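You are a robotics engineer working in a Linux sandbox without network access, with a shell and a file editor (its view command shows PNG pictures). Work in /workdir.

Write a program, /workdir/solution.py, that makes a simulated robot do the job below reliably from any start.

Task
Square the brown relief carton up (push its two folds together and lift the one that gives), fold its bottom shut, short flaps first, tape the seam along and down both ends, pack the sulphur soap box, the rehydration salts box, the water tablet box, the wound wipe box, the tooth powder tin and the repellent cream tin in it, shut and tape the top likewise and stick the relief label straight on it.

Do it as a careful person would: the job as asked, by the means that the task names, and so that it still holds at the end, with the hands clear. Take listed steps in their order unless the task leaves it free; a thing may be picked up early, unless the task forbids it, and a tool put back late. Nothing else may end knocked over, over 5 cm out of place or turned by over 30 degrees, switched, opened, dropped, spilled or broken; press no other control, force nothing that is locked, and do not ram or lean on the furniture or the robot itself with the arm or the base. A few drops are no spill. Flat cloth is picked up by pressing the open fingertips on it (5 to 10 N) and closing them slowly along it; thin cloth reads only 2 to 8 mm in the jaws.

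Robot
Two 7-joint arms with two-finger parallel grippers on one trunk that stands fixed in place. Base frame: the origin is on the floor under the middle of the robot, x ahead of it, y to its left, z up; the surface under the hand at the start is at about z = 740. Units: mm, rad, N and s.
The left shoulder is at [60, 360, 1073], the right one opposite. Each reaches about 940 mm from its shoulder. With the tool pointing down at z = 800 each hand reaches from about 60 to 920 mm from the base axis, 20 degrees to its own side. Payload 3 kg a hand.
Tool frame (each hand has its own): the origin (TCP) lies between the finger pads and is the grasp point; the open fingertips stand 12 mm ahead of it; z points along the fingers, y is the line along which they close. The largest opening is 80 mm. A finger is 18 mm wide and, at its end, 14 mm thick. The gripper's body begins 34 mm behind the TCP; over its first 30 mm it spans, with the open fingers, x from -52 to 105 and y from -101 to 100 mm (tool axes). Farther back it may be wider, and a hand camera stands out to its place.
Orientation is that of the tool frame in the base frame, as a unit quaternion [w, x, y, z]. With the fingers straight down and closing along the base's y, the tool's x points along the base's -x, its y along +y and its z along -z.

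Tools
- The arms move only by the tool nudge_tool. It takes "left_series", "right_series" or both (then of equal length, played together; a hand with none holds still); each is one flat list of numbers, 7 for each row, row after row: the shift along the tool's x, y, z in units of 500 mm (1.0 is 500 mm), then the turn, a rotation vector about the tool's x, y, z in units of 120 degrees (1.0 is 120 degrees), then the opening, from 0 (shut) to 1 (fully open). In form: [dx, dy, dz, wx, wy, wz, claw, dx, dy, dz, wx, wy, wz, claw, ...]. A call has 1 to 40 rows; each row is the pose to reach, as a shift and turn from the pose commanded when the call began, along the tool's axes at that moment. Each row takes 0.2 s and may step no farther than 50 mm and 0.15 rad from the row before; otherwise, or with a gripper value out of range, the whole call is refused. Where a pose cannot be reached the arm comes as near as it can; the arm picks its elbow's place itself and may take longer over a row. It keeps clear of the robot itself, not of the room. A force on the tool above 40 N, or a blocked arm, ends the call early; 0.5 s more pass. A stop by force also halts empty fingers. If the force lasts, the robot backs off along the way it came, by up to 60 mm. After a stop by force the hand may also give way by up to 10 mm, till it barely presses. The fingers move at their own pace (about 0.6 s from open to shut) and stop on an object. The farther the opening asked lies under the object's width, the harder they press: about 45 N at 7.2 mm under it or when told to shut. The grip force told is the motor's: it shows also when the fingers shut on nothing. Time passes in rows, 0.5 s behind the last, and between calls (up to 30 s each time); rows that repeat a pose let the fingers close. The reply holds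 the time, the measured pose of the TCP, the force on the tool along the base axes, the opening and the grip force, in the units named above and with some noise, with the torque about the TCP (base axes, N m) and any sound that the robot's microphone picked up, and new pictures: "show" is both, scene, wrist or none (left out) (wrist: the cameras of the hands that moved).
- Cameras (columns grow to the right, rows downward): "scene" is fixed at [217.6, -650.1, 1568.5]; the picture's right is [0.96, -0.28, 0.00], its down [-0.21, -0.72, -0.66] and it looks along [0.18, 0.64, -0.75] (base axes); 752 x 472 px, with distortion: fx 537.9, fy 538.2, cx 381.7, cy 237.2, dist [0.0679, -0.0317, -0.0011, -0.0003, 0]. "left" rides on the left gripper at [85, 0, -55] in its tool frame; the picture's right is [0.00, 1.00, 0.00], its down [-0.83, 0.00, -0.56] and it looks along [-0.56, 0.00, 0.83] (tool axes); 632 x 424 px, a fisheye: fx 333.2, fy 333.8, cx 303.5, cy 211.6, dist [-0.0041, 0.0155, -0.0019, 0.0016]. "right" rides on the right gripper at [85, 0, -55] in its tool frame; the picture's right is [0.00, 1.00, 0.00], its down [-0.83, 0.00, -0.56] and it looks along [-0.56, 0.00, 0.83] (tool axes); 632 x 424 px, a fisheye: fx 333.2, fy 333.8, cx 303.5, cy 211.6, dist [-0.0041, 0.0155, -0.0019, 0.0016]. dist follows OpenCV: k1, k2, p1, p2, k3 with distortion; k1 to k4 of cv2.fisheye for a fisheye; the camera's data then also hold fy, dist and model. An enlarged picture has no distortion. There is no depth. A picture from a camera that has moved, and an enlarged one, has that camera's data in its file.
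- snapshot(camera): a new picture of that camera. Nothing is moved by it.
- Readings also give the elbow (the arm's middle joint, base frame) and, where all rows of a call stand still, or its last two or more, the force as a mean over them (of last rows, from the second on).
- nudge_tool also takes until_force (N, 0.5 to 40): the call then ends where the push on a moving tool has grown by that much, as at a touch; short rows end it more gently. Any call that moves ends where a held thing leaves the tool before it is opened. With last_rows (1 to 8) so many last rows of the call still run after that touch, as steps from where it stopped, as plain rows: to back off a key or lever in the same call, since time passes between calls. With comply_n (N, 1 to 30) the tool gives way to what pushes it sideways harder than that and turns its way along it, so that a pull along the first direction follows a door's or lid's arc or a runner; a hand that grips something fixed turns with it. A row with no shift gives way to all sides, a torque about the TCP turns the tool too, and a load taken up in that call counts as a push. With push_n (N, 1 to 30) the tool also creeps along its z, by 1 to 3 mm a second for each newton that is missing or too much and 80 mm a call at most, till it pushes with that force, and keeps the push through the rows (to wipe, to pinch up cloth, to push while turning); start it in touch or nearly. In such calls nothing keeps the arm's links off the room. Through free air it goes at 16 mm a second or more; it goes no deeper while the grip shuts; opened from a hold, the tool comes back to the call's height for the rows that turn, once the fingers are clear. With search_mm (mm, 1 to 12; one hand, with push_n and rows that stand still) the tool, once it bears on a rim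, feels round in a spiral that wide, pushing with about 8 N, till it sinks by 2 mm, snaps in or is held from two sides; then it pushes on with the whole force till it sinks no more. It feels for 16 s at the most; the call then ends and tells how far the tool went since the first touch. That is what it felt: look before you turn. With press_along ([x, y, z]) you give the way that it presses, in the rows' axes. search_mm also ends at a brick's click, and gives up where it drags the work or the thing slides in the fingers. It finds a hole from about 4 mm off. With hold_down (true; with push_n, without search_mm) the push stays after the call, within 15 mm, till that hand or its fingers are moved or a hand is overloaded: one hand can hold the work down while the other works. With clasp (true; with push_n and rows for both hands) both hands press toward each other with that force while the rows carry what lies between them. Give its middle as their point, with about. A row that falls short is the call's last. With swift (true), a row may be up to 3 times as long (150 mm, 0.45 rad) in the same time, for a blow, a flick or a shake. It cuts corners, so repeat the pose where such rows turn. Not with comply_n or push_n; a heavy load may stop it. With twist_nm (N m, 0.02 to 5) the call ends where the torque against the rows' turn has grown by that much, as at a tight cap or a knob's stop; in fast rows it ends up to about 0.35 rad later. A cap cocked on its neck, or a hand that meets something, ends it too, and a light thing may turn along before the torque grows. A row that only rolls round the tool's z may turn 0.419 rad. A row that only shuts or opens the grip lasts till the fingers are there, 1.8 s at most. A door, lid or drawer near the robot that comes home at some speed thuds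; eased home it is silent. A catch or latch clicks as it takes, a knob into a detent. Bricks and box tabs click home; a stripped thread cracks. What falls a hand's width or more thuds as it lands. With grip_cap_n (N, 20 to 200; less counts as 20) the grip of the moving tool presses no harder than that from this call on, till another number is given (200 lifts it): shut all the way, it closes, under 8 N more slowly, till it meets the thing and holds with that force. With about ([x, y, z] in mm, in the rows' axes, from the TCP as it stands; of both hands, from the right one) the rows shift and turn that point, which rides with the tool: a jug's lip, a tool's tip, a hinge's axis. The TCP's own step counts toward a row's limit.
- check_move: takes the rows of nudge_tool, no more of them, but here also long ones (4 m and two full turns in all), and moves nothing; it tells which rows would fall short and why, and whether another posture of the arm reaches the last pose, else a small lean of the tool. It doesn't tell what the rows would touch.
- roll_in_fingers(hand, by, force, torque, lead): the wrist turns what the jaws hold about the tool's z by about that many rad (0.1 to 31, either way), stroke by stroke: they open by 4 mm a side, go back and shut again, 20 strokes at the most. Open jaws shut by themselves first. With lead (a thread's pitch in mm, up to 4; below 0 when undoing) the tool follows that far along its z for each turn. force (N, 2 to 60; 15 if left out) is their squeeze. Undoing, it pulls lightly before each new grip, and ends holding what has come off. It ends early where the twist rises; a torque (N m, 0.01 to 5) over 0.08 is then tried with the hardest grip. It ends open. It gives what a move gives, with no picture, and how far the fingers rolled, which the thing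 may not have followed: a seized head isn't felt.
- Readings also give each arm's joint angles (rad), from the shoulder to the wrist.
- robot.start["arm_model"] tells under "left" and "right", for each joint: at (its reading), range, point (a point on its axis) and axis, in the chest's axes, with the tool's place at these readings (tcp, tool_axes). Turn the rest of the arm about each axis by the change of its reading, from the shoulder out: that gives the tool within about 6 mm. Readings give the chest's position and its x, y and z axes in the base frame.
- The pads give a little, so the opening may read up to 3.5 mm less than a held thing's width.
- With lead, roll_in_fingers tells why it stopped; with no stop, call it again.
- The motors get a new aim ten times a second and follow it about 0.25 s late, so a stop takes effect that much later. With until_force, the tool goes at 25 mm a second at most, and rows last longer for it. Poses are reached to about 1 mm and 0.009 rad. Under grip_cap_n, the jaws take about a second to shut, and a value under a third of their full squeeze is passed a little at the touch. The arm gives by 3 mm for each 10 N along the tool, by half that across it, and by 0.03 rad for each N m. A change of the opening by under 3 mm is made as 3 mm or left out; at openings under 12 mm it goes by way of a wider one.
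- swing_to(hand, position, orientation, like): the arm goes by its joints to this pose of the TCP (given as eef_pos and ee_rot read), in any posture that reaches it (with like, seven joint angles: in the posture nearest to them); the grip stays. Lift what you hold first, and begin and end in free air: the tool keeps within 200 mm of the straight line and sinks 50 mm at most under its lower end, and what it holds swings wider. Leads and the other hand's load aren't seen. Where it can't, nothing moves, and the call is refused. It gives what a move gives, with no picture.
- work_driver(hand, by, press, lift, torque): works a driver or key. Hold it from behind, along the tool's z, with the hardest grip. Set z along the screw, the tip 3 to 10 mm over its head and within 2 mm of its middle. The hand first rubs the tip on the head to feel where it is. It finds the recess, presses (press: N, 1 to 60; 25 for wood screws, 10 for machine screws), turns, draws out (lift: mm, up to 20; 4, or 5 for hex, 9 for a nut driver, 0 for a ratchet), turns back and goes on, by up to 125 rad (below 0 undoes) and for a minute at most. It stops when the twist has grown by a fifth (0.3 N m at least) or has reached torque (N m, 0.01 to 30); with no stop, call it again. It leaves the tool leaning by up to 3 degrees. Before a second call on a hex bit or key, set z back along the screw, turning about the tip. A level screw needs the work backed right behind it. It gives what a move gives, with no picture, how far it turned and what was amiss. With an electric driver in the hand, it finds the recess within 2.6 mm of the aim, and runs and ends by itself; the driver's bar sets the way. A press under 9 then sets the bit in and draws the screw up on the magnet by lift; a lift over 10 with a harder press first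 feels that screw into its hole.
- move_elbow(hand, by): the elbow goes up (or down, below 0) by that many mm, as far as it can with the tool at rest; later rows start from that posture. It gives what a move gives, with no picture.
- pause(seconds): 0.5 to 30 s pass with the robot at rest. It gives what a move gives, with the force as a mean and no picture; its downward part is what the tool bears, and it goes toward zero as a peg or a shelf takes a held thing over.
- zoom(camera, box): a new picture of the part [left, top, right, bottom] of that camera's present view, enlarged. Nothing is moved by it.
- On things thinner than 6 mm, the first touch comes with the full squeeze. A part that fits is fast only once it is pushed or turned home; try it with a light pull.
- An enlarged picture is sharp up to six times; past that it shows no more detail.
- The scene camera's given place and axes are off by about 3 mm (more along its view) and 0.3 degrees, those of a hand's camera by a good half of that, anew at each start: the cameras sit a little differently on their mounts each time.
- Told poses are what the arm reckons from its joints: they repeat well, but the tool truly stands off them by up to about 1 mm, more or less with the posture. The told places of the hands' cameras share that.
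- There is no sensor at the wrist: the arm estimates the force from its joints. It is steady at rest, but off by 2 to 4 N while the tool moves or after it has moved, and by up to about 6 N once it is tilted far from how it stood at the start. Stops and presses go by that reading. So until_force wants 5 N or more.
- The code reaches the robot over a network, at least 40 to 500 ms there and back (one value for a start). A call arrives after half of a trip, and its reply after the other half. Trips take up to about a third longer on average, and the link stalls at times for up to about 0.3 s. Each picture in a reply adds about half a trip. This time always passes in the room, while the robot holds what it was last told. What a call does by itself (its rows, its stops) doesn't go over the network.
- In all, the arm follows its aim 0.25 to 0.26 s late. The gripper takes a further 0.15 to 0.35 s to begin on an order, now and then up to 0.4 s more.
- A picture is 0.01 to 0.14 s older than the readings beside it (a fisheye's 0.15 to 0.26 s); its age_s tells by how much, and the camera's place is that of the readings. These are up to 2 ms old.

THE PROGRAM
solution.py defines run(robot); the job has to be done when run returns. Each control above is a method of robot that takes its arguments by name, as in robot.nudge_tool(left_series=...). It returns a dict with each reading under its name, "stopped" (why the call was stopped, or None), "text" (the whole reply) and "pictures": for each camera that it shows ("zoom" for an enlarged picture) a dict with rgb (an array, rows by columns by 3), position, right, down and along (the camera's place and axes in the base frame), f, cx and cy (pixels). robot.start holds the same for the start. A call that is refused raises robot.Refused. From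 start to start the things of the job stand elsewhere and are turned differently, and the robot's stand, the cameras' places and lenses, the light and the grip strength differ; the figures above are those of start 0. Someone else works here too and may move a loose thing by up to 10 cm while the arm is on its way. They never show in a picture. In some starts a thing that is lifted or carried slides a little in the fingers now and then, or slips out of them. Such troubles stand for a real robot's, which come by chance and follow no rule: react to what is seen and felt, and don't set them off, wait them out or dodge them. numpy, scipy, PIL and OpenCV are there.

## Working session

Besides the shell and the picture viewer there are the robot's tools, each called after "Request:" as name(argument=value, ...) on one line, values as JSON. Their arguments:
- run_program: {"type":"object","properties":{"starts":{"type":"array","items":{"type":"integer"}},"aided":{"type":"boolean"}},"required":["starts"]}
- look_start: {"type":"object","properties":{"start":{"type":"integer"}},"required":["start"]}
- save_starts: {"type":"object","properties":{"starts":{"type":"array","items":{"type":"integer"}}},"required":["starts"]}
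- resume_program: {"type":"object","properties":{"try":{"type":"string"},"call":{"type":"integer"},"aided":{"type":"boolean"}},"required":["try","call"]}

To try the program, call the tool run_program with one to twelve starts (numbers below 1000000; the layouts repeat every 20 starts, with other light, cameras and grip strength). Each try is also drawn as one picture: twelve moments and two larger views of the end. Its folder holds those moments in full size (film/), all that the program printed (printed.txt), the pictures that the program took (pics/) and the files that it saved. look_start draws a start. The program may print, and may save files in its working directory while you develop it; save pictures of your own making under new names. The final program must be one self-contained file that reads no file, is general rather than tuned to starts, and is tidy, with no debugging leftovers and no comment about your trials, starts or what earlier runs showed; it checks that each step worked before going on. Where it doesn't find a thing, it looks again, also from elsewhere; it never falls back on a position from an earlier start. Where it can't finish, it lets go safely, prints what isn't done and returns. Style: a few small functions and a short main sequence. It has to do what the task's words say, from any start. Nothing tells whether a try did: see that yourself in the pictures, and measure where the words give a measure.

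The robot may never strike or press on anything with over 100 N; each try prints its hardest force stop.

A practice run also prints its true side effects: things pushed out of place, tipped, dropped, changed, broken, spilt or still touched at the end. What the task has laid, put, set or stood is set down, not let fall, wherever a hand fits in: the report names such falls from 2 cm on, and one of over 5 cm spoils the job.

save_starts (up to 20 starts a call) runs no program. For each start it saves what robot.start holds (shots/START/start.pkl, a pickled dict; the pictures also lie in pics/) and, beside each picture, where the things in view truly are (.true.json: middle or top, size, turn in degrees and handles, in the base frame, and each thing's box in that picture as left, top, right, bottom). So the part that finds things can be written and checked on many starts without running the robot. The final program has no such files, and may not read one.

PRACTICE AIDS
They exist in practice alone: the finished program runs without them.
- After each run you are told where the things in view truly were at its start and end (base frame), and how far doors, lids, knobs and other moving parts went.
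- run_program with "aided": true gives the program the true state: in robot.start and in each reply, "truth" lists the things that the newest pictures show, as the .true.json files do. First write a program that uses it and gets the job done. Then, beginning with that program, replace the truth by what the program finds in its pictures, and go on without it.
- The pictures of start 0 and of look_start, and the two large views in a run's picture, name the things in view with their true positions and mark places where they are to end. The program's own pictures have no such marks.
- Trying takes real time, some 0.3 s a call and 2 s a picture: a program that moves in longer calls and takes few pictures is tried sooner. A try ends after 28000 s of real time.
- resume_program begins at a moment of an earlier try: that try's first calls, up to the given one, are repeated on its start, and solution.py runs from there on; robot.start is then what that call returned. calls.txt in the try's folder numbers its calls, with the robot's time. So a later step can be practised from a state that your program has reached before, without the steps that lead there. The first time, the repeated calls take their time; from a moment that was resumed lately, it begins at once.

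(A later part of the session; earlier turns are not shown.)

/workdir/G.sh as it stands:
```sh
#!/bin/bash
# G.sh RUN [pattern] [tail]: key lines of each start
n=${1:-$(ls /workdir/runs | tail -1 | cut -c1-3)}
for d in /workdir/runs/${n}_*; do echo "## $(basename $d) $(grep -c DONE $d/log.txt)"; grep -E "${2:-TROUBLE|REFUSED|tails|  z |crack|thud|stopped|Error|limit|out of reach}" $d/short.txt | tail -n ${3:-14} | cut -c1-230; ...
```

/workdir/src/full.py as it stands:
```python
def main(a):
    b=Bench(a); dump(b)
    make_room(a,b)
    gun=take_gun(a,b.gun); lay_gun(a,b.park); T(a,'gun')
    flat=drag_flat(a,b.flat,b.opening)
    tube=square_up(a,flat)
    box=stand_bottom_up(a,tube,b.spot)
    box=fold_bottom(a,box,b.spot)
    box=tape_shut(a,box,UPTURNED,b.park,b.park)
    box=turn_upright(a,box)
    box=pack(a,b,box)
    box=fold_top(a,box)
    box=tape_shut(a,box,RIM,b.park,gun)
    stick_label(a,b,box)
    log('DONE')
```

Request:
run_program(starts=[0,2,4,7,8,9,10,11], aided=true)

```text
start 0: the program ran to its end; ended at 1011 s after 314 calls; force stops 0; side effects: none; picture: runs/097_start0/film.png
truly, at the start (base frame, mm): brown relief carton middle [465.0, -46.0, 742.0], turned -77.0 degrees; sulphur soap box middle [277.0, 136.0, 754.0], turned 154.0 degrees; brown relief carton inside top [426.0, -54.0, 838.0], turned -77.0 degrees; rehydration salts box middle [439.0, 288.0, 756.0], turned -159.0 degrees; water tablet box middle [438.0, 141.0, 752.0], turned 58.0 degrees; wound wipe box middle [310.0, 265.0, 755.0], turned 160.0 degrees; tooth powder tin middle [489.0, 393.0, 757.0], turned 120.0 degrees; repellent cream tin middle [588.0, 337.0, 754.0], turned -146.0 degrees; relief label middle [541.0, 164.0, 815.0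], turned -101.0 degrees; label feeder middle [568.0, 159.0, 777.0], turned -101.0 degrees; brown relief carton left bottom flap middle [373.0, -51.0, 749.0], turned to 0.0 degrees (shut 90.0, open 0.0); brown relief carton left wall middle [461.0, -31.0, 749.0], turned to 2.0 degrees (shut 90.0, open 0.0); brown relief carton front bottom flap middle [373.0, -67.0, 742.0], turned to 0.0 degrees (shut 90.0, open 0.0); brown relief carton left top flap middle [549.0, -11.0, 749.0], turned to 0.0 degrees (shut 90.0, open 0.0); brown relief carton front top flap middle [556.0, -25.0, 742.0], turned to 0.0 degrees (shut 90.0, open 0.0); brown relief carton back bottom flap middle [415.0, -252.0, 752.0], turned to 0.0 degrees (shut 90.0, open 0.0)
truly, at the end (base frame, mm): brown relief carton middle [510.0, -45.0, 787.0], turned -15.0 degrees; relief label middle [508.0, -96.0, 835.0], turned -106.0 degrees; brown relief carton back top flap middle [471.0, -185.0, 833.0], turned to 89.9 degrees (shut 90.0, open 0.0); brown relief carton left top flap middle [423.0, -123.0, 829.0], turned to 89.8 degrees (shut 90.0, open 0.0); brown relief carton front top flap middle [498.0, -91.0, 833.0], turned to 90.1 degrees (shut 90.0, open 0.0)
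truly, parts that move: brown relief carton left bottom flap turns from 90 (shut) to 0 (open) degrees: 0 at the start, 0 to 146.5 on the way, 89.8 at the end; brown relief carton left wall turns from 90 (shut) to 0 (open) degrees: 2 at the start, 2 to 135 on the way, 90.8 at the end; brown relief carton front bottom flap turns from 90 (shut) to 0 (open) degrees: 0 at the start, 0 to 90.3 on the way, 90 at the end; brown relief carton left top flap turns from 90 (shut) to 0 (open) degrees: 0 at the start, 0 to 99.6 on the way, 89.8 at the end; brown relief carton front top flap turns from 90 (shut) to 0 (open) degrees: 0 at the start, -99.4 to 90.6 on the way, 90.1 at the end; brown relief carton back bottom flap turns from 90 (shut) to 0 (open) degrees: 0 at the start, 0 to 90.2 on the way, 90 at the end; brown relief carton right bottom flap turns from 90 (shut) to 0 (open) degrees: -0 at the start, -0 to 146.4 on the way, 89.8 at the end; brown relief carton right wall turns from 90 (shut) to 0 (open) degrees: 2 at the start, 2 to 135 on the way, 90.8 at the end

start 2: the program ran to its end; ended at 570 s after 176 calls; force stops 0; side effects: relief swabs is still touched; relief carton left top is still touched; relief carton back top is still touched; picture: runs/097_start2/film.png
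truly, at the start (base frame, mm): brown relief carton middle [474.0, -235.0, 742.0], turned -77.0 degrees; sulphur soap box middle [457.0, 142.0, 754.0], turned 134.0 degrees; brown relief carton inside top [435.0, -243.0, 838.0], turned -77.0 degrees; rehydration salts box middle [481.0, 11.0, 756.0], turned -164.0 degrees; water tablet box middle [581.0, 120.0, 752.0], turned 178.0 degrees; wound wipe box middle [442.0, -72.0, 755.0], turned -174.0 degrees; tooth powder tin middle [666.0, 91.0, 757.0], turned -93.0 degrees; repellent cream tin middle [728.0, 169.0, 754.0], turned -162.0 degrees; relief label middle [655.0, -25.0, 815.0], turned -92.0 degrees; brown relief carton back top flap middle [607.0, -399.0, 752.0], turned to 0.0 degrees (shut 90.0, open 0.0); brown relief carton right top flap middle [607.0, -415.0, 745.0], turned to -0.0 degrees (shut 90.0, open 0.0); brown relief carton left top flap middle [558.0, -200.0, 749.0], turned to 0.0 degrees (shut 90.0, open 0.0); brown relief carton front top flap middle [565.0, -214.0, 742.0], turned to 0.0 degrees (shut 90.0, open 0.0); brown relief carton back wall middle [516.0, -420.0, 752.0], turned to 178.0 degrees (shut 90.0, open 0.0); label feeder middle [683.0, -25.0, 777.0], turned -92.0 degrees; brown relief carton left wall middle [471.0, -220.0, 749.0], turned to 2.0 degrees (shut 90.0, open 0.0)
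truly, at the end (base frame, mm): brown relief carton middle [454.0, -177.0, 787.0], turned 35.0 degrees; sulphur soap box middle [457.0, 142.0, 754.0], turned 134.0 degrees; rehydration salts box middle [487.0, 15.0, 756.0], turned 90.0 degrees; water tablet box middle [581.0, 120.0, 752.0], turned 178.0 degrees; wound wipe box middle [499.0, -323.0, 778.0], turned -143.0 degrees; tooth powder tin middle [666.0, 91.0, 757.0], turned -93.0 degrees; repellent cream tin middle [728.0, 169.0, 754.0], turned -162.0 degrees; relief label middle [655.0, -25.0, 815.0], turned -92.0 degrees; brown relief carton left bottom flap middle [459.0, -293.0, 746.0], turned to 89.9 degrees (shut 90.0, open 0.0); brown relief carton back bottom flap middle [538.0, -296.0, 742.0], turned to 90.0 degrees (shut 90.0, open 0.0); brown relief carton back wall middle [566.0, -335.0, 787.0], turned to 89.9 degrees (shut 90.0, open 0.0); brown relief carton left wall middle [419.0, -321.0, 787.0], turned to 90.1 degrees (shut 90.0, open 0.0); brown relief carton left top flap middle [419.0, -322.0, 877.0], turned to -0.8 degrees (shut 90.0, open 0.0); brown relief carton back top flap middle [593.0, -372.0, 850.0], turned to -70.1 degrees (shut 90.0, open 0.0); brown relief carton right wall middle [602.0, -192.0, 787.0], turned to 90.1 degrees (shut 90.0, open 0.0); brown relief carton right top flap middle [601.0, -191.0, 877.0], turned to -0.0 degrees (shut 90.0, open 0.0)
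truly, parts that move: brown relief carton back top flap turns from 90 (shut) to 0 (open) degrees: 0 at the start, -98.5 to 1.9 on the way, -70.1 at the end; brown relief carton right top flap turns from 90 (shut) to 0 (open) degrees: -0 at the start, -0 to -0 on the way, -0 at the end; brown relief carton left top flap turns from 90 (shut) to 0 (open) degrees: 0 at the start, -0.9 to 0 on the way, -0.8 at the end; brown relief carton front top flap turns from 90 (shut) to 0 (open) degrees: 0 at the start, -99.6 to 1.3 on the way, -59.6 at the end; brown relief carton back wall turns from 90 (shut) to 0 (open) degrees: 178 at the start, 45.4 to 178 on the way, 89.9 at the end; brown relief carton left wall turns from 90 (shut) to 0 (open) degrees: 2 at the start, 2 to 134.6 on the way, 90.1 at the end; brown relief carton back bottom flap turns from 90 (shut) to 0 (open) degrees: 0 at the start, 0 to 90.3 on the way, 90 at the end; brown relief carton right bottom flap turns from 90 (shut) to 0 (open) degrees: -0 at the start, -0 to 146.3 on the way, 89.9 at the end

start 4: the program ran to its end; ended at 293 s after 88 calls; force stops 0; side effects: relief carton back bottom is still touched; relief carton front bottom is still touched; picture: runs/097_start4/film.png
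truly, at the start (base frame, mm): brown relief carton middle [419.0, -103.0, 742.0], turned -78.0 degrees; sulphur soap box middle [507.0, 180.0, 754.0], turned 135.0 degrees; brown relief carton inside top [380.0, -111.0, 838.0], turned -78.0 degrees; rehydration salts box middle [381.0, 215.0, 756.0], turned 175.0 degrees; water tablet box middle [541.0, 299.0, 752.0], turned 54.0 degrees; wound wipe box middle [458.0, 77.0, 755.0], turned 129.0 degrees; tooth powder tin middle [673.0, 247.0, 757.0], turned -121.0 degrees; repellent cream tin middle [759.0, 245.0, 754.0], turned -87.0 degrees; relief label middle [639.0, 122.0, 815.0], turned -83.0 degrees; brown relief carton back top flap middle [549.0, -270.0, 752.0], turned to 0.0 degrees (shut 90.0, open 0.0); brown relief carton right top flap middle [548.0, -286.0, 745.0], turned to -0.0 degrees (shut 90.0, open 0.0); brown relief carton back wall middle [457.0, -289.0, 752.0], turned to 178.0 degrees (shut 90.0, open 0.0); brown relief carton right wall middle [460.0, -304.0, 745.0], turned to 2.0 degrees (shut 90.0, open 0.0); brown relief carton front top flap middle [511.0, -84.0, 742.0], turned to 0.0 degrees (shut 90.0, open 0.0); brown relief carton left top flap middle [504.0, -70.0, 749.0], turned to 0.0 degrees (shut 90.0, open 0.0); red tape gun middle [579.0, -460.0, 769.0], turned -22.0 degrees
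truly, at the end (base frame, mm): brown relief carton middle [457.0, -119.0, 881.0], turned -147.0 degrees; sulphur soap box middle [507.0, 180.0, 754.0], turned 135.0 degrees; brown relief carton inside top [509.0, -201.0, 921.0], turned -147.0 degrees; rehydration salts box middle [381.0, 215.0, 756.0], turned 175.0 degrees; water tablet box middle [541.0, 299.0, 752.0], turned 54.0 degrees; wound wipe box middle [458.0, 77.0, 755.0], turned 129.0 degrees; tooth powder tin middle [673.0, 247.0, 757.0], turned -121.0 degrees; repellent cream tin middle [759.0, 245.0, 754.0], turned -87.0 degrees; relief label middle [639.0, 122.0, 815.0], turned -83.0 degrees; brown relief carton right bottom flap middle [456.0, -235.0, 923.0], turned to 90.0 degrees (shut 90.0, open 0.0); brown relief carton right wall middle [416.0, -261.0, 881.0], turned to 90.2 degrees (shut 90.0, open 0.0); brown relief carton front bottom flap middle [483.0, -160.0, 927.0], turned to 90.2 degrees (shut 90.0, open 0.0); brown relief carton back bottom flap middle [537.0, -241.0, 927.0], turned to 90.2 degrees (shut 90.0, open 0.0); brown relief carton left bottom flap middle [564.0, -166.0, 923.0], turned to 90.0 degrees (shut 90.0, open 0.0); brown relief carton back wall middle [563.0, -282.0, 881.0], turned to 89.8 degrees (shut 90.0, open 0.0); brown relief carton right top flap middle [416.0, -261.0, 791.0], turned to 0.0 degrees (shut 90.0, open 0.0)
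truly, parts that move: brown relief carton back top flap turns from 90 (shut) to 0 (open) degrees: 0 at the start, 0 to 0.9 on the way, 0.9 at the end; brown relief carton right top flap turns from 90 (shut) to 0 (open) degrees: -0 at the start, -0 to -0 on the way, 0 at the end; brown relief carton back wall turns from 90 (shut) to 0 (open) degrees: 178 at the start, 46.1 to 178 on the way, 89.8 at the end; brown relief carton right wall turns from 90 (shut) to 0 (open) degrees: 2 at the start, 2 to 91.8 on the way, 90.2 at the end; brown relief carton front top flap turns from 90 (shut) to 0 (open) degrees: 0 at the start, 0 to 1.1 on the way, 1.1 at the end; brown relief carton left top flap turns from 90 (shut) to 0 (open) degrees: 0 at the start, 0 to 0 on the way, 0 at the end; brown relief carton back bottom flap turns from 90 (shut) to 0 (open) degrees: 0 at the start, 0 to 90.2 on the way, 90.2 at the end; brown relief carton right bottom flap turns from 90 (shut) to 0 (open) degrees: -0 at the start, -0 to 146.3 on the way, 90 at the end

start 7: the program ran to its end; ended at 695 s after 232 calls; force stops 0; side effects: relief cream is still touched; picture: runs/097_start7/film.png
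truly, at the start (base frame, mm): brown relief carton middle [403.0, -85.0, 742.0], turned -90.0 degrees; sulphur soap box middle [428.0, 329.0, 754.0], turned 153.0 degrees; brown relief carton inside top [363.0, -85.0, 838.0], turned -90.0 degrees; rehydration salts box middle [383.0, 220.0, 756.0], turned -88.0 degrees; water tablet box middle [270.0, 140.0, 752.0], turned -107.0 degrees; wound wipe box middle [401.0, 85.0, 755.0], turned -57.0 degrees; tooth powder tin middle [337.0, 305.0, 757.0], turned 45.0 degrees; repellent cream tin middle [646.0, 223.0, 754.0], turned 97.0 degrees; relief label middle [516.0, 116.0, 815.0], turned -90.0 degrees; label feeder middle [544.0, 116.0, 777.0], turned -90.0 degrees; carton leaflet middle [757.0, -180.0, 873.0], turned -90.0 degrees; brown relief carton left top flap middle [493.0, -70.0, 749.0], turned to 0.0 degrees (shut 90.0, open 0.0); brown relief carton front top flap middle [497.0, -85.0, 742.0], turned to 0.0 degrees (shut 90.0, open 0.0); brown relief carton back top flap middle [497.0, -275.0, 752.0], turned to 0.0 degrees (shut 90.0, open 0.0); brown relief carton right top flap middle [493.0, -290.0, 745.0], turned to -0.0 degrees (shut 90.0, open 0.0); brown relief carton left wall middle [403.0, -70.0, 749.0], turned to 2.0 degrees (shut 90.0, open 0.0)
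truly, at the end (base frame, mm): brown relief carton middle [433.0, -116.0, 787.0], turned 34.0 degrees; sulphur soap box middle [424.0, -179.0, 761.0], turned 33.0 degrees; rehydration salts box middle [474.0, -257.0, 763.0], turned -147.0 degrees; water tablet box middle [546.0, -209.0, 759.0], turned -146.0 degrees; wound wipe box middle [495.0, -134.0, 762.0], turned 34.0 degrees; tooth powder tin middle [548.0, -210.0, 788.0], turned -31.0 degrees; repellent cream tin middle [469.0, -101.0, 969.0], turned 82.0 degrees; relief label middle [516.0, 116.0, 815.0], turned -90.0 degrees; brown relief carton front top flap middle [409.0, -81.0, 857.0], turned to -59.6 degrees (shut 90.0, open 0.0); brown relief carton right top flap middle [578.0, -135.0, 877.0], turned to -0.0 degrees (shut 90.0, open 0.0); brown relief carton left top flap middle [392.0, -259.0, 877.0], turned to -0.0 degrees (shut 90.0, open 0.0); brown relief carton right wall middle [578.0, -135.0, 787.0], turned to 90.9 degrees (shut 90.0, open 0.0); brown relief carton front bottom flap middle [459.0, -156.0, 742.0], turned to 90.0 degrees (shut 90.0, open 0.0); brown relief carton right bottom flap middle [538.0, -161.0, 746.0], turned to 89.8 degrees (shut 90.0, open 0.0); brown relief carton left wall middle [392.0, -259.0, 787.0], turned to 90.9 degrees (shut 90.0, open 0.0); brown relief carton back top flap middle [561.0, -313.0, 858.0], turned to -59.1 degrees (shut 90.0, open 0.0)
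truly, parts that move: brown relief carton left top flap turns from 90 (shut) to 0 (open) degrees: 0 at the start, 0 to 0 on the way, -0 at the end; brown relief carton front top flap turns from 90 (shut) to 0 (open) degrees: 0 at the start, -100.2 to 1.4 on the way, -59.6 at the end; brown relief carton back top flap turns from 90 (shut) to 0 (open) degrees: 0 at the start, -99 to 1.2 on the way, -59.1 at the end; brown relief carton right top flap turns from 90 (shut) to 0 (open) degrees: -0 at the start, -0 to -0 on the way, -0 at the end; brown relief carton left wall turns from 90 (shut) to 0 (open) degrees: 2 at the start, 2 to 135 on the way, 90.9 at the end; brown relief carton back wall turns from 90 (shut) to 0 (open) degrees: 178 at the start, 45 to 178 on the way, 89.1 at the end; brown relief carton right wall turns from 90 (shut) to 0 (open) degrees: 2 at the start, 2 to 91.8 on the way, 90.9 at the end; brown relief carton back bottom flap turns from 90 (shut) to 0 (open) degrees: 0 at the start, 0 to 90.2 on the way, 90 at the end

start 8: the program ran to its end; ended at 293 s after 82 calls; force stops 0; side effects: none; picture: runs/097_start8/film.png
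truly, at the start (base frame, mm): brown relief carton middle [403.0, -235.0, 742.0], turned -90.0 degrees; sulphur soap box middle [279.0, -74.0, 754.0], turned 87.0 degrees; brown relief carton inside top [363.0, -235.0, 838.0], turned -90.0 degrees; rehydration salts box middle [400.0, 62.0, 756.0], turned -102.0 degrees; water tablet box middle [271.0, 114.0, 752.0], turned 140.0 degrees; wound wipe box middle [604.0, 161.0, 755.0], turned -171.0 degrees; tooth powder tin middle [418.0, 173.0, 757.0], turned -168.0 degrees; repellent cream tin middle [504.0, 170.0, 754.0], turned 111.0 degrees; relief label middle [516.0, -34.0, 815.0], turned -90.0 degrees; carton leaflet middle [757.0, -330.0, 873.0], turned -90.0 degrees; label feeder middle [544.0, -34.0, 777.0], turned -90.0 degrees; brown relief carton back top flap middle [497.0, -425.0, 752.0], turned to 0.0 degrees (shut 90.0, open 0.0); brown relief carton left top flap middle [493.0, -220.0, 749.0], turned to 0.0 degrees (shut 90.0, open 0.0); brown relief carton right top flap middle [493.0, -440.0, 745.0], turned to -0.0 degrees (shut 90.0, open 0.0); brown relief carton front top flap middle [497.0, -235.0, 742.0], turned to 0.0 degrees (shut 90.0, open 0.0); brown relief carton back wall middle [403.0, -425.0, 752.0], turned to 178.0 degrees (shut 90.0, open 0.0)
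truly, at the end (base frame, mm): brown relief carton middle [316.0, -236.0, 881.0], turned -146.0 degrees; sulphur soap box middle [274.0, -18.0, 754.0], turned 0.0 degrees; brown relief carton inside top [370.0, -316.0, 921.0], turned -146.0 degrees; rehydration salts box middle [400.0, 62.0, 756.0], turned -102.0 degrees; water tablet box middle [271.0, 114.0, 752.0], turned 140.0 degrees; wound wipe box middle [604.0, 161.0, 755.0], turned -171.0 degrees; tooth powder tin middle [418.0, 173.0, 757.0], turned -168.0 degrees; repellent cream tin middle [504.0, 170.0, 754.0], turned 111.0 degrees; relief label middle [516.0, -34.0, 815.0], turned -90.0 degrees; brown relief carton back bottom flap middle [403.0, -364.0, 956.0], turned to 52.9 degrees (shut 90.0, open 0.0); brown relief carton left bottom flap middle [423.0, -281.0, 923.0], turned to 89.7 degrees (shut 90.0, open 0.0); brown relief carton front bottom flap middle [337.0, -268.0, 956.0], turned to 53.3 degrees (shut 90.0, open 0.0); brown relief carton left wall middle [463.0, -254.0, 881.0], turned to 90.3 degrees (shut 90.0, open 0.0); brown relief carton right bottom flap middle [317.0, -351.0, 924.0], turned to 88.7 degrees (shut 90.0, open 0.0); brown relief carton back wall middle [424.0, -396.0, 881.0], turned to 89.7 degrees (shut 90.0, open 0.0); brown relief carton right wall middle [277.0, -378.0, 881.0], turned to 90.3 degrees (shut 90.0, open 0.0)
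truly, parts that move: brown relief carton back top flap turns from 90 (shut) to 0 (open) degrees: 0 at the start, 0 to 1.5 on the way, 1.5 at the end; brown relief carton left top flap turns from 90 (shut) to 0 (open) degrees: 0 at the start, 0 to 0 on the way, 0 at the end; brown relief carton right top flap turns from 90 (shut) to 0 (open) degrees: -0 at the start, -0 to -0 on the way, -0 at the end; brown relief carton front top flap turns from 90 (shut) to 0 (open) degrees: 0 at the start, 0 to 1.4 on the way, 1.1 at the end; brown relief carton back wall turns from 90 (shut) to 0 (open) degrees: 178 at the start, 45 to 178 on the way, 89.7 at the end; brown relief carton right wall turns from 90 (shut) to 0 (open) degrees: 2 at the start, 2 to 135 on the way, 90.3 at the end; brown relief carton back bottom flap turns from 90 (shut) to 0 (open) degrees: 0 at the start, 0 to 89.2 on the way, 52.9 at the end; brown relief carton right bottom flap turns from 90 (shut) to 0 (open) degrees: -0 at the start, -0 to 145 on the way, 88.7 at the end

start 9: the program ran to its end; ended at 1001 s after 331 calls; force stops 0; side effects: none; picture: runs/097_start9/film.png
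truly, at the start (base frame, mm): brown relief carton middle [503.0, -135.0, 742.0], turned -90.0 degrees; sulphur soap box middle [462.0, 265.0, 754.0], turned 143.0 degrees; brown relief carton inside top [463.0, -135.0, 838.0], turned -90.0 degrees; rehydration salts box middle [531.0, 170.0, 756.0], turned 7.0 degrees; water tablet box middle [424.0, 130.0, 752.0], turned -120.0 degrees; wound wipe box middle [452.0, 12.0, 755.0], turned 3.0 degrees; tooth powder tin middle [566.0, 250.0, 757.0], turned 28.0 degrees; repellent cream tin middle [664.0, 230.0, 754.0], turned -23.0 degrees; relief label middle [616.0, 66.0, 815.0], turned -90.0 degrees; brown relief carton left top flap middle [593.0, -120.0, 749.0], turned to 0.0 degrees (shut 90.0, open 0.0); brown relief carton front top flap middle [597.0, -135.0, 742.0], turned to 0.0 degrees (shut 90.0, open 0.0); brown relief carton back top flap middle [597.0, -325.0, 752.0], turned to 0.0 degrees (shut 90.0, open 0.0); brown relief carton left wall middle [503.0, -120.0, 749.0], turned to 2.0 degrees (shut 90.0, open 0.0); brown relief carton back wall middle [503.0, -325.0, 752.0], turned to 178.0 degrees (shut 90.0, open 0.0); carton leaflet middle [857.0, -230.0, 873.0], turned -90.0 degrees; label feeder middle [644.0, 66.0, 777.0], turned -90.0 degrees
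truly, at the end (base frame, mm): brown relief carton middle [518.0, -137.0, 787.0], turned -19.0 degrees; relief label middle [504.0, -186.0, 835.0], turned -109.0 degrees; brown relief carton back top flap middle [470.0, -275.0, 833.0], turned to 89.8 degrees (shut 90.0, open 0.0); brown relief carton left top flap middle [426.0, -209.0, 829.0], turned to 89.9 degrees (shut 90.0, open 0.0); brown relief carton front top flap middle [503.0, -183.0, 833.0], turned to 90.1 degrees (shut 90.0, open 0.0)
truly, parts that move: brown relief carton left top flap turns from 90 (shut) to 0 (open) degrees: 0 at the start, 0 to 103.5 on the way, 89.9 at the end; brown relief carton front top flap turns from 90 (shut) to 0 (open) degrees: 0 at the start, -100.1 to 90.8 on the way, 90.1 at the end; brown relief carton back top flap turns from 90 (shut) to 0 (open) degrees: 0 at the start, -98.6 to 90.2 on the way, 89.8 at the end; brown relief carton left wall turns from 90 (shut) to 0 (open) degrees: 2 at the start, 2 to 135 on the way, 90.3 at the end; brown relief carton back wall turns from 90 (shut) to 0 (open) degrees: 178 at the start, 45 to 178 on the way, 89.7 at the end; brown relief carton back bottom flap turns from 90 (shut) to 0 (open) degrees: 0 at the start, 0 to 90.3 on the way, 90 at the end; brown relief carton left bottom flap turns from 90 (shut) to 0 (open) degrees: 0 at the start, 0 to 146.5 on the way, 89.8 at the end; brown relief carton front bottom flap turns from 90 (shut) to 0 (open) degrees: 0 at the start, -0.1 to 90.3 on the way, 90 at the end

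start 10: the program ran to its end; ended at 322 s after 102 calls; force stops 0; side effects: relief carton back bottom is still touched; relief carton front bottom is still touched; picture: runs/097_start10/film.png
truly, at the start (base frame, mm): brown relief carton middle [463.0, -234.0, 742.0], turned -61.0 degrees; sulphur soap box middle [334.0, -41.0, 754.0], turned 179.0 degrees; brown relief carton inside top [428.0, -253.0, 838.0], turned -61.0 degrees; rehydration salts box middle [566.0, 240.0, 756.0], turned 114.0 degrees; water tablet box middle [351.0, 184.0, 752.0], turned 132.0 degrees; wound wipe box middle [458.0, 172.0, 755.0], turned -92.0 degrees; tooth powder tin middle [400.0, 43.0, 757.0], turned -89.0 degrees; repellent cream tin middle [672.0, 155.0, 754.0], turned 103.0 degrees; relief label middle [586.0, 12.0, 815.0], turned -82.0 degrees; label feeder middle [613.0, 16.0, 777.0], turned -82.0 degrees; brown relief carton back top flap middle [637.0, -354.0, 752.0], turned to 0.0 degrees (shut 90.0, open 0.0); brown relief carton back wall middle [555.0, -399.0, 752.0], turned to 178.0 degrees (shut 90.0, open 0.0); brown relief carton left top flap middle [534.0, -177.0, 749.0], turned to 0.0 degrees (shut 90.0, open 0.0); brown relief carton front top flap middle [545.0, -188.0, 742.0], turned to 0.0 degrees (shut 90.0, open 0.0); brown relief carton left wall middle [455.0, -220.0, 749.0], turned to 2.0 degrees (shut 90.0, open 0.0); brown relief carton back bottom flap middle [473.0, -445.0, 752.0], turned to 0.0 degrees (shut 90.0, open 0.0)
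truly, at the end (base frame, mm): brown relief carton middle [427.0, -178.0, 882.0], turned -146.0 degrees; sulphur soap box middle [324.0, -31.0, 754.0], turned -45.0 degrees; brown relief carton inside top [480.0, -259.0, 922.0], turned -146.0 degrees; rehydration salts box middle [566.0, 240.0, 756.0], turned 114.0 degrees; water tablet box middle [351.0, 184.0, 752.0], turned 132.0 degrees; wound wipe box middle [458.0, 172.0, 755.0], turned -92.0 degrees; tooth powder tin middle [400.0, 43.0, 757.0], turned -89.0 degrees; repellent cream tin middle [672.0, 155.0, 754.0], turned 103.0 degrees; relief label middle [586.0, 12.0, 815.0], turned -82.0 degrees; brown relief carton right bottom flap middle [427.0, -295.0, 923.0], turned to 90.5 degrees (shut 90.0, open 0.0); brown relief carton right wall middle [387.0, -322.0, 881.0], turned to 89.5 degrees (shut 90.0, open 0.0); brown relief carton front bottom flap middle [453.0, -218.0, 928.0], turned to 90.3 degrees (shut 90.0, open 0.0); brown relief carton back bottom flap middle [506.0, -300.0, 928.0], turned to 90.3 degrees (shut 90.0, open 0.0); brown relief carton left bottom flap middle [532.0, -223.0, 924.0], turned to 90.4 degrees (shut 90.0, open 0.0); brown relief carton back wall middle [533.0, -340.0, 882.0], turned to 90.5 degrees (shut 90.0, open 0.0); brown relief carton right top flap middle [388.0, -321.0, 791.0], turned to 0.0 degrees (shut 90.0, open 0.0)
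truly, parts that move: brown relief carton back top flap turns from 90 (shut) to 0 (open) degrees: 0 at the start, 0 to 1.6 on the way, 1.3 at the end; brown relief carton back wall turns from 90 (shut) to 0 (open) degrees: 178 at the start, 46.7 to 178 on the way, 90.5 at the end; brown relief carton left top flap turns from 90 (shut) to 0 (open) degrees: 0 at the start, 0 to 0 on the way, 0 at the end; brown relief carton front top flap turns from 90 (shut) to 0 (open) degrees: 0 at the start, 0 to 1.2 on the way, 0.7 at the end; brown relief carton left wall turns from 90 (shut) to 0 (open) degrees: 2 at the start, 2 to 133.3 on the way, 89.5 at the end; brown relief carton back bottom flap turns from 90 (shut) to 0 (open) degrees: 0 at the start, 0 to 90.3 on the way, 90.3 at the end; brown relief carton right bottom flap turns from 90 (shut) to 0 (open) degrees: -0 at the start, -0 to 145.5 on the way, 90.5 at the end; brown relief carton left bottom flap turns from 90 (shut) to 0 (open) degrees: 0 at the start, 0 to 146.6 on the way, 90.4 at the end

start 11: the program ran to its end; ended at 934 s after 312 calls; force stops 1, the hardest at 40 N; side effects: relief label is still touched; picture: runs/097_start11/film.png
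truly, at the start (base frame, mm): brown relief carton middle [376.0, -173.0, 742.0], turned -92.0 degrees; sulphur soap box middle [291.0, 48.0, 754.0], turned -173.0 degrees; brown relief carton inside top [336.0, -172.0, 838.0], turned -92.0 degrees; rehydration salts box middle [373.0, 207.0, 756.0], turned 99.0 degrees; water tablet box middle [249.0, 248.0, 752.0], turned 87.0 degrees; wound wipe box middle [373.0, 17.0, 755.0], turned 89.0 degrees; tooth powder tin middle [618.0, 247.0, 757.0], turned 124.0 degrees; repellent cream tin middle [496.0, 250.0, 754.0], turned 163.0 degrees; relief label middle [516.0, 66.0, 815.0], turned -90.0 degrees; brown relief carton left top flap middle [466.0, -160.0, 749.0], turned to 0.0 degrees (shut 90.0, open 0.0); brown relief carton front top flap middle [470.0, -176.0, 742.0], turned to 0.0 degrees (shut 90.0, open 0.0); brown relief carton left wall middle [376.0, -158.0, 749.0], turned to 2.0 degrees (shut 90.0, open 0.0); label feeder middle [544.0, 66.0, 777.0], turned -90.0 degrees; carton leaflet middle [757.0, -230.0, 873.0], turned -90.0 degrees; brown relief carton left bottom flap middle [286.0, -155.0, 749.0], turned to 0.0 degrees (shut 90.0, open 0.0); brown relief carton front bottom flap middle [282.0, -170.0, 742.0], turned to 0.0 degrees (shut 90.0, open 0.0)
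truly, at the end (base frame, mm): brown relief carton middle [464.0, -157.0, 787.0], turned -15.0 degrees; relief label middle [519.0, 66.0, 827.0], turned -90.0 degrees; label feeder middle [544.0, 66.0, 777.0], turned -90.0 degrees; brown relief carton front top flap middle [451.0, -203.0, 833.0], turned to 90.2 degrees (shut 90.0, open 0.0); brown relief carton left top flap middle [376.0, -233.0, 829.0], turned to 90.0 degrees (shut 90.0, open 0.0); brown relief carton left wall middle [330.0, -220.0, 787.0], turned to 90.3 degrees (shut 90.0, open 0.0); brown relief carton right top flap middle [499.0, -266.0, 829.0], turned to 90.0 degrees (shut 90.0, open 0.0); brown relief carton right wall middle [546.0, -279.0, 787.0], turned to 90.3 degrees (shut 90.0, open 0.0); brown relief carton back top flap middle [424.0, -297.0, 833.0], turned to 90.0 degrees (shut 90.0, open 0.0); carton leaflet middle [757.0, -230.0, 873.0], turned -90.0 degrees; brown relief carton back wall middle [412.0, -343.0, 787.0], turned to 89.7 degrees (shut 90.0, open 0.0)
truly, parts that move: brown relief carton left top flap turns from 90 (shut) to 0 (open) degrees: 0 at the start, 0 to 101.8 on the way, 90 at the end; brown relief carton front top flap turns from 90 (shut) to 0 (open) degrees: 0 at the start, -99.8 to 90.8 on the way, 90.2 at the end; brown relief carton left wall turns from 90 (shut) to 0 (open) degrees: 2 at the start, 2 to 135 on the way, 90.3 at the end; brown relief carton left bottom flap turns from 90 (shut) to 0 (open) degrees: 0 at the start, 0 to 146.9 on the way, 89.8 at the end; brown relief carton front bottom flap turns from 90 (shut) to 0 (open) degrees: 0 at the start, -0.1 to 90.3 on the way, 90 at the end; brown relief carton back wall turns from 90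 (shut) to 0 (open) degrees: 178 at the start, 45 to 178 on the way, 89.7 at the end; brown relief carton back top flap turns from 90 (shut) to 0 (open) degrees: 0 at the start, -98.3 to 90.2 on the way, 90 at the end; brown relief carton back bottom flap turns from 90 (shut) to 0 (open) degrees: 0 at the start, 0 to 90.3 on the way, 90 at the end
```

```bash
cd /workdir && ./G.sh 097 'TROUBLE|REFUSED|tails|  z |crack|thud|stopped|Error|limit|out of reach|relocate'
```

```text
## 097_start0 1
  z 13.3
  tails,centre [67, 63, 0.3, 1.1]
  z 8.9
  tails,centre [90, 76, 1.1, 1.1]
## 097_start10 0
   100 TEXT ['heard: thud', 'stopped (right hand): the held thing left the tool; the commanded pose is now the measured one']
TROUBLE 101 something slipped out of the right hand ['tape_shut:900', 'stroke:859', 'move:851']
## 097_start11 0
  z 10.6
  tails,centre [63, 64, -0.4, 1.1]
> relocate @219 tooth powder tin
  z 6.5
  tails,centre [60, 72, 0.3, 1.1]
311[934] l[472,66,836] F[2,0,4] w0.4 q[-1.2,-1.0,2.1,2.6,0.1,-0.4,-0.3] in row 1 (left hand): the force on the tool passed its limit at 40 N (the readings are from after the stop); the commanded
TROUBLE 311 stopped in row 1 (left hand): the force on the tool passed its limit at 40 N (the readings are from after the stop); the commanded pose is now the measured one ['stick_label:1174', 'take_label:1150', 'grip:195']
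## 097_start2 0
REFUSED 107 swing_to right it found no way there; nothing moved
  z 9.9
  tails,centre [62, 64, 1.1, -0.4]
> relocate @160 wound wipe box
TROUBLE 174 stopped in row 12 (left hand): the arm was blocked (forearm on something outside); the commanded pose is now the measured one ['pack:1111', 'stow:1090', 'put_down:1027']
## 097_start4 0
TROUBLE 87 something slipped out of the right hand ['tape_shut:900', 'stroke:857']
## 097_start7 0
  z 12.5
  tails,centre [62, 62, -1.1, 1.9]
> relocate @157 sulphur soap box
   231 TEXT ['left hand out of reach, approached as far as the arm can: row 16 (row 16: joint 1 at its end (1 is at the shoulder); short by 17.0 mm and 0.017 rad)']
TROUBLE 231 a pose was out of reach ['pack:1111', 'stow:1090', 'put_down:1026']
## 097_start8 0
   81 TEXT ['left hand out of reach, approached as far as the arm can: row 4 (row 4: the arm would meet the other arm; short by 10.0 mm and 0.0 rad)']
TROUBLE 81 a pose was out of reach ['tape_shut:896', 'flatten:838']
## 097_start9 1
> relocate @17 wound wipe box
  z 10.9
  tails,centre [67, 62, 2.6, -0.4]
  z 8.8
  tails,centre [40, 36, 2.6, -1.1]
```

```bash
cd /workdir && ls && cat mk.sh res.sh G.sh && wc -l p/*.py src/full.py && cat p/a_core.py
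```

```text
G.sh
L.sh
S.sh
__pycache__
crop.py
cstat.py
devlib.py
ed.py
fake.py
gunfit.py
kin.py
kin2.py
lay.py
map20.py
mk.sh
mont.py
p
p_bak1
p_bak2
p_old
pics
res.sh
runs
shots
solution.py
src
start0
t1.py
t5.py
t_col.py
t_find.py
t_fit.py
t_g2.py
t_g3.py
t_gain.py
t_grasp.py
t_wb.py
v
vlib.py
#!/bin/bash
# mk.sh N0 : dev build
cd /workdir; (cat p/[a-y]_*.py; echo; echo "N0=${1:-0}; QUIET=${2:-0}"; cat p/z_dev.py src/e.py) > solution.py; python3 -m py_compile solution.py
#!/bin/bash
# res.sh RUN N0 [QUIET] : dev build with the bench of RUN; src/e.py uses B(a)
cd /workdir; (cat p/[a-y]_*.py; echo; echo "N0=${2:-0}; QUIET=${3:-0}"; python3 -c "
import glob;print('BENCHPK=',repr(open(glob.glob('/workdir/runs/$1*/bench.pkl')[0],'rb').read()))"; echo "def B(a): return restore(a,BENCHPK)"; cat p/z_dev.py src/e.py) > solution.py; python3 -m py_compile solution.py
#!/bin/bash
# G.sh RUN [pattern] [tail]: key lines of each start
n=${1:-$(ls /workdir/runs | tail -1 | cut -c1-3)}
for d in /workdir/runs/${n}_*; do echo "## $(basename $d) $(grep -c DONE $d/log.txt)"; grep -E "${2:-TROUBLE|REFUSED|tails|  z |crack|thud|stopped|Error|limit|out of reach}" $d/short.txt | tail -n ${3:-14} | cut -c1-230; done
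  231 p/a_core.py
  144 p/b_cam.py
  222 p/c_things.py
  192 p/d_carton.py
  120 p/e_tape.py
  213 p/f_pack.py
   58 p/g_label.py
  109 p/z_dev.py
   15 src/full.py
 1304 total
from collections import namedtuple
from itertools import product

import cv2
import numpy as np
from scipy.optimize import minimize
from scipy.spatial.transform import Rotation

X, Y, Z = np.eye(3)
HANDS = (("left", 1), ("right", -1))
SHOULDER = {"left": (60, 360), "right": (60, -360)}
TABLE = 740.0
TIP = 12.0                      # fingertips ahead of the grasp point
STILL = (None, None, None)      # a way point that changes nothing


class Trouble(Exception):
    """A step did not work."""


class Slipped(Trouble):
    """A held thing left the fingers."""


# ---------------------------------------------------------------- geometry

def vec(*v):
    return np.array(v, float)


def sin(deg):
    return np.sin(np.radians(deg))


def cos(deg):
    return np.cos(np.radians(deg))


def unit(v):
    return np.asarray(v, float) / np.linalg.norm(v)


def wrap(deg, period=360):
    return (deg + period / 2) % period - period / 2


def rot(axis, deg):
    return Rotation.from_rotvec(axis * np.radians(deg)).as_matrix()


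def rotvec(R):
    return Rotation.from_matrix(R).as_rotvec()


def down(yaw):
    """Fingers down; at yaw 0 they close along y and the camera is on the robot's side."""
    return rot(Z, yaw) @ np.diag([-1.0, 1.0, -1.0])


def reach(hand, p):
    return np.linalg.norm(p[:2] - SHOULDER[hand])


def lifted(pose, by):
    return pose[0] + by * Z, pose[1], pose[2]


class Place:
    """A frame on the table: calling it turns local coordinates into base ones."""

    def __init__(self, x, y, yaw, z=0):
        self.o, self.yaw, self.z, self.R = vec(x, y, TABLE + z), yaw, z, rot(Z, yaw)

    def __call__(self, *v):
        return self.o + self.R @ vec(*v)

    def points(self, local):
        return self.o + np.array(local) @ self.R.T

    def local(self, p):
        return (p - self.o) @ self.R

    def moved(self, dx=0, dy=0, turn=0):
        return Place(*self(dx, dy, 0)[:2], self.yaw + turn, self.z)

    def tips(self, at, R, opening=None):
        """Hand pose with the fingertips' middle at a local point, turned by a local R."""
        R = self.R @ R
        return self(*at) - TIP * R[:, 2], R, opening


# ---------------------------------------------------------------- motion

class Arms:
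    """Moves the hands through absolute poses (position, rotation, opening in mm)."""

    def __init__(self, robot):
        self.robot, self.now = robot, robot.start
        self.aim = {h: (*self.pose(h), 80.0) for h, _ in HANDS}
        self.squint = {h: np.zeros(3) for h, _ in HANDS}
        self.gain = {h: np.ones(3) for h, _ in HANDS}
        self.held = {}

    def pose(self, hand):
        w, x, y, z = self.now[hand + "_ee_rot"]
        return vec(*self.now[hand + "_eef_pos"]), Rotation.from_quat([x, y, z, w]).as_matrix()

    def force(self, hand):
        return vec(*self.now[hand + "_force"])

    def width(self, hand):
        return self.now[hand + "_grip_width"]

    def heard(self, sound):
        return any(line.startswith("heard") and sound in line for line in self.now["text"].splitlines())

    def sync(self, *hands):
        for h in hands or self.aim:
            self.aim[h] = (*self.pose(h), self.aim[h][2])

    def rows(self, ways, step):
        """Cuts way points into rows, equally many for each hand; None keeps a value."""
        last = {h: self.aim[h] for h in ways}
        rows = []
        for i in range(max(map(len, ways.values()))):
            goal = {h: tuple(a if v is None else v for a, v in zip(last[h], w[min(i, len(w) - 1)]))
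                    for h, w in ways.items()}
            turn = {h: rotvec(last[h][1].T @ goal[h][1]) for h in ways}
            n = max(1, *(int(np.ceil(max(np.linalg.norm(goal[h][0] - last[h][0]) / step,
                                         np.linalg.norm(turn[h]) / 0.12) - 1e-6)) for h in ways))
            for t in np.arange(1, n + 1) / n:
                rows.append({h: (last[h][0] + t * (goal[h][0] - last[h][0]),
                                 last[h][1] @ Rotation.from_rotvec(t * turn[h]).as_matrix(),
                                 goal[h][2]) for h in ways})
            last = goal
        return rows

    def series(self, hand, rows):
        p0, R0, _ = self.aim[hand]
        return [float(v) for p, R, opening in (row[hand] for row in rows)
                for v in (*R0.T @ (p - p0) / 500, *rotvec(R0.T @ R) / np.radians(120), opening / 80)]

    def go(self, step=40, show="none", slack=14, **kw):
        """go(left=way, right=way, ...); returns True if until_force ended the move."""
        ways = {h: kw.pop(h) for h, _ in HANDS if h in kw}
        rows = self.rows({h: w if isinstance(w, list) else [w] for h, w in ways.items()}, step)
        while rows:
            n = 1
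            while n < min(40, len(rows)) and all(
                    np.linalg.norm(rotvec(self.aim[h][1].T @ rows[n][h][1])) < 2 for h in ways):
                n += 1
            part, rows, start = rows[:n], rows[n:], dict(self.aim)
            self.now = self.robot.nudge_tool(show="none" if rows else show, **kw,
                                             **{h + "_series": self.series(h, part) for h in ways})
            self.aim.update(part[-1])
            stopped = self.now["stopped"]
            if stopped:
                self.sync()
            elif "push_n" in kw:
                self.follow_creep(ways, kw, start)
            for h, width in self.held.items():
                if self.width(h) < width - 10 or h in ways and "left the tool" in (stopped or ""):
                    del self.held[h]
                    raise Slipped(f"something slipped out of the {h} hand")
            if stopped and "until_force" in kw and "as much as was asked" in stopped:
                return True
            if stopped:
                raise Trouble(stopped)
            short = max(max(np.linalg.norm(self.pose(h)[0] - self.aim[h][0]),
                            90 * np.linalg.norm(rotvec(self.pose(h)[1].T @ self.aim[h][1]))) for h in ways)
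            if short > 14:
                self.sync(*ways)
            if short > slack:
                raise Trouble("a pose was out of reach")
        return False

    def both(self, poses, **kw):
        """Follows a list of {hand: pose}."""
        return self.go(**{h: [p[h] for p in poses] for h in poses[0]}, **kw)

    def follow_creep(self, hands, kw, start):
        for h in hands:
            p, R, opening = self.aim[h]
            along = start[h][1] @ kw["press_along"]
            give = kw["push_n"] * (0.15 + 0.15 * (along @ R[:, 2]) ** 2)
            self.aim[h] = p + along * ((self.pose(h)[0] - p) @ along + give), R, opening

    def shifted(self, hand, by, opening=None):
        return self.aim[hand][0] + by, None, opening

    def raised(self, hand, height):
        return self.shifted(hand, Z * max(0, TABLE + height - self.aim[hand][0][2]))

    def grip(self, hand, newton=200):
        self.go(**{hand: [(None, None, 0)] * 4}, grip_cap_n=newton)
        self.held[hand] = self.width(hand)
        return self.held[hand]

    def open(self, hand, opening):
        self.held.pop(hand, None)
        self.go(**{hand: [(None, None, opening)] * 4})

    def press(self, hand, way, along, newton, **kw):
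        """Follows the way while pressing along a base direction."""
        along = [float(v) for v in self.aim[hand][1].T @ along]
        self.go(**{hand: way}, push_n=newton, press_along=along, **kw)

    def swing(self, hand, pose, like):
        """Goes to a pose in a posture like the one given, or in a straight line if there is no such way."""
        x, y, z, w = Rotation.from_matrix(pose[1]).as_quat()
        try:
            self.now = self.robot.swing_to(hand=hand, position=[float(v) for v in pose[0]],
                                           orientation=[float(v) for v in (w, x, y, z)], like=like)
            self.sync(hand)
        except self.robot.Refused:
            self.go(**{hand: pose})

    def look(self, **ways):
        """Goes there, comes to rest and gives those hands' pictures."""
        self.go(slack=80, **ways)
        self.go(show="wrist", **{h: STILL for h in ways})
        return [self.picture(h) for h in ways]

    def picture(self, hand):
        pic = self.now["pictures"][hand]
        axes = np.array([pic["right"], pic["down"], pic["along"]])
        return dict(pic, axes=Rotation.from_rotvec(self.squint[hand]).as_matrix().T @ axes, opening=self.width(hand),
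                    rgb=cv2.GaussianBlur(np.float32(pic["rgb"] * self.gain[hand]), (0, 0), 0.7))

    def wait(self, seconds):
        self.now = self.robot.pause(seconds=seconds)
```

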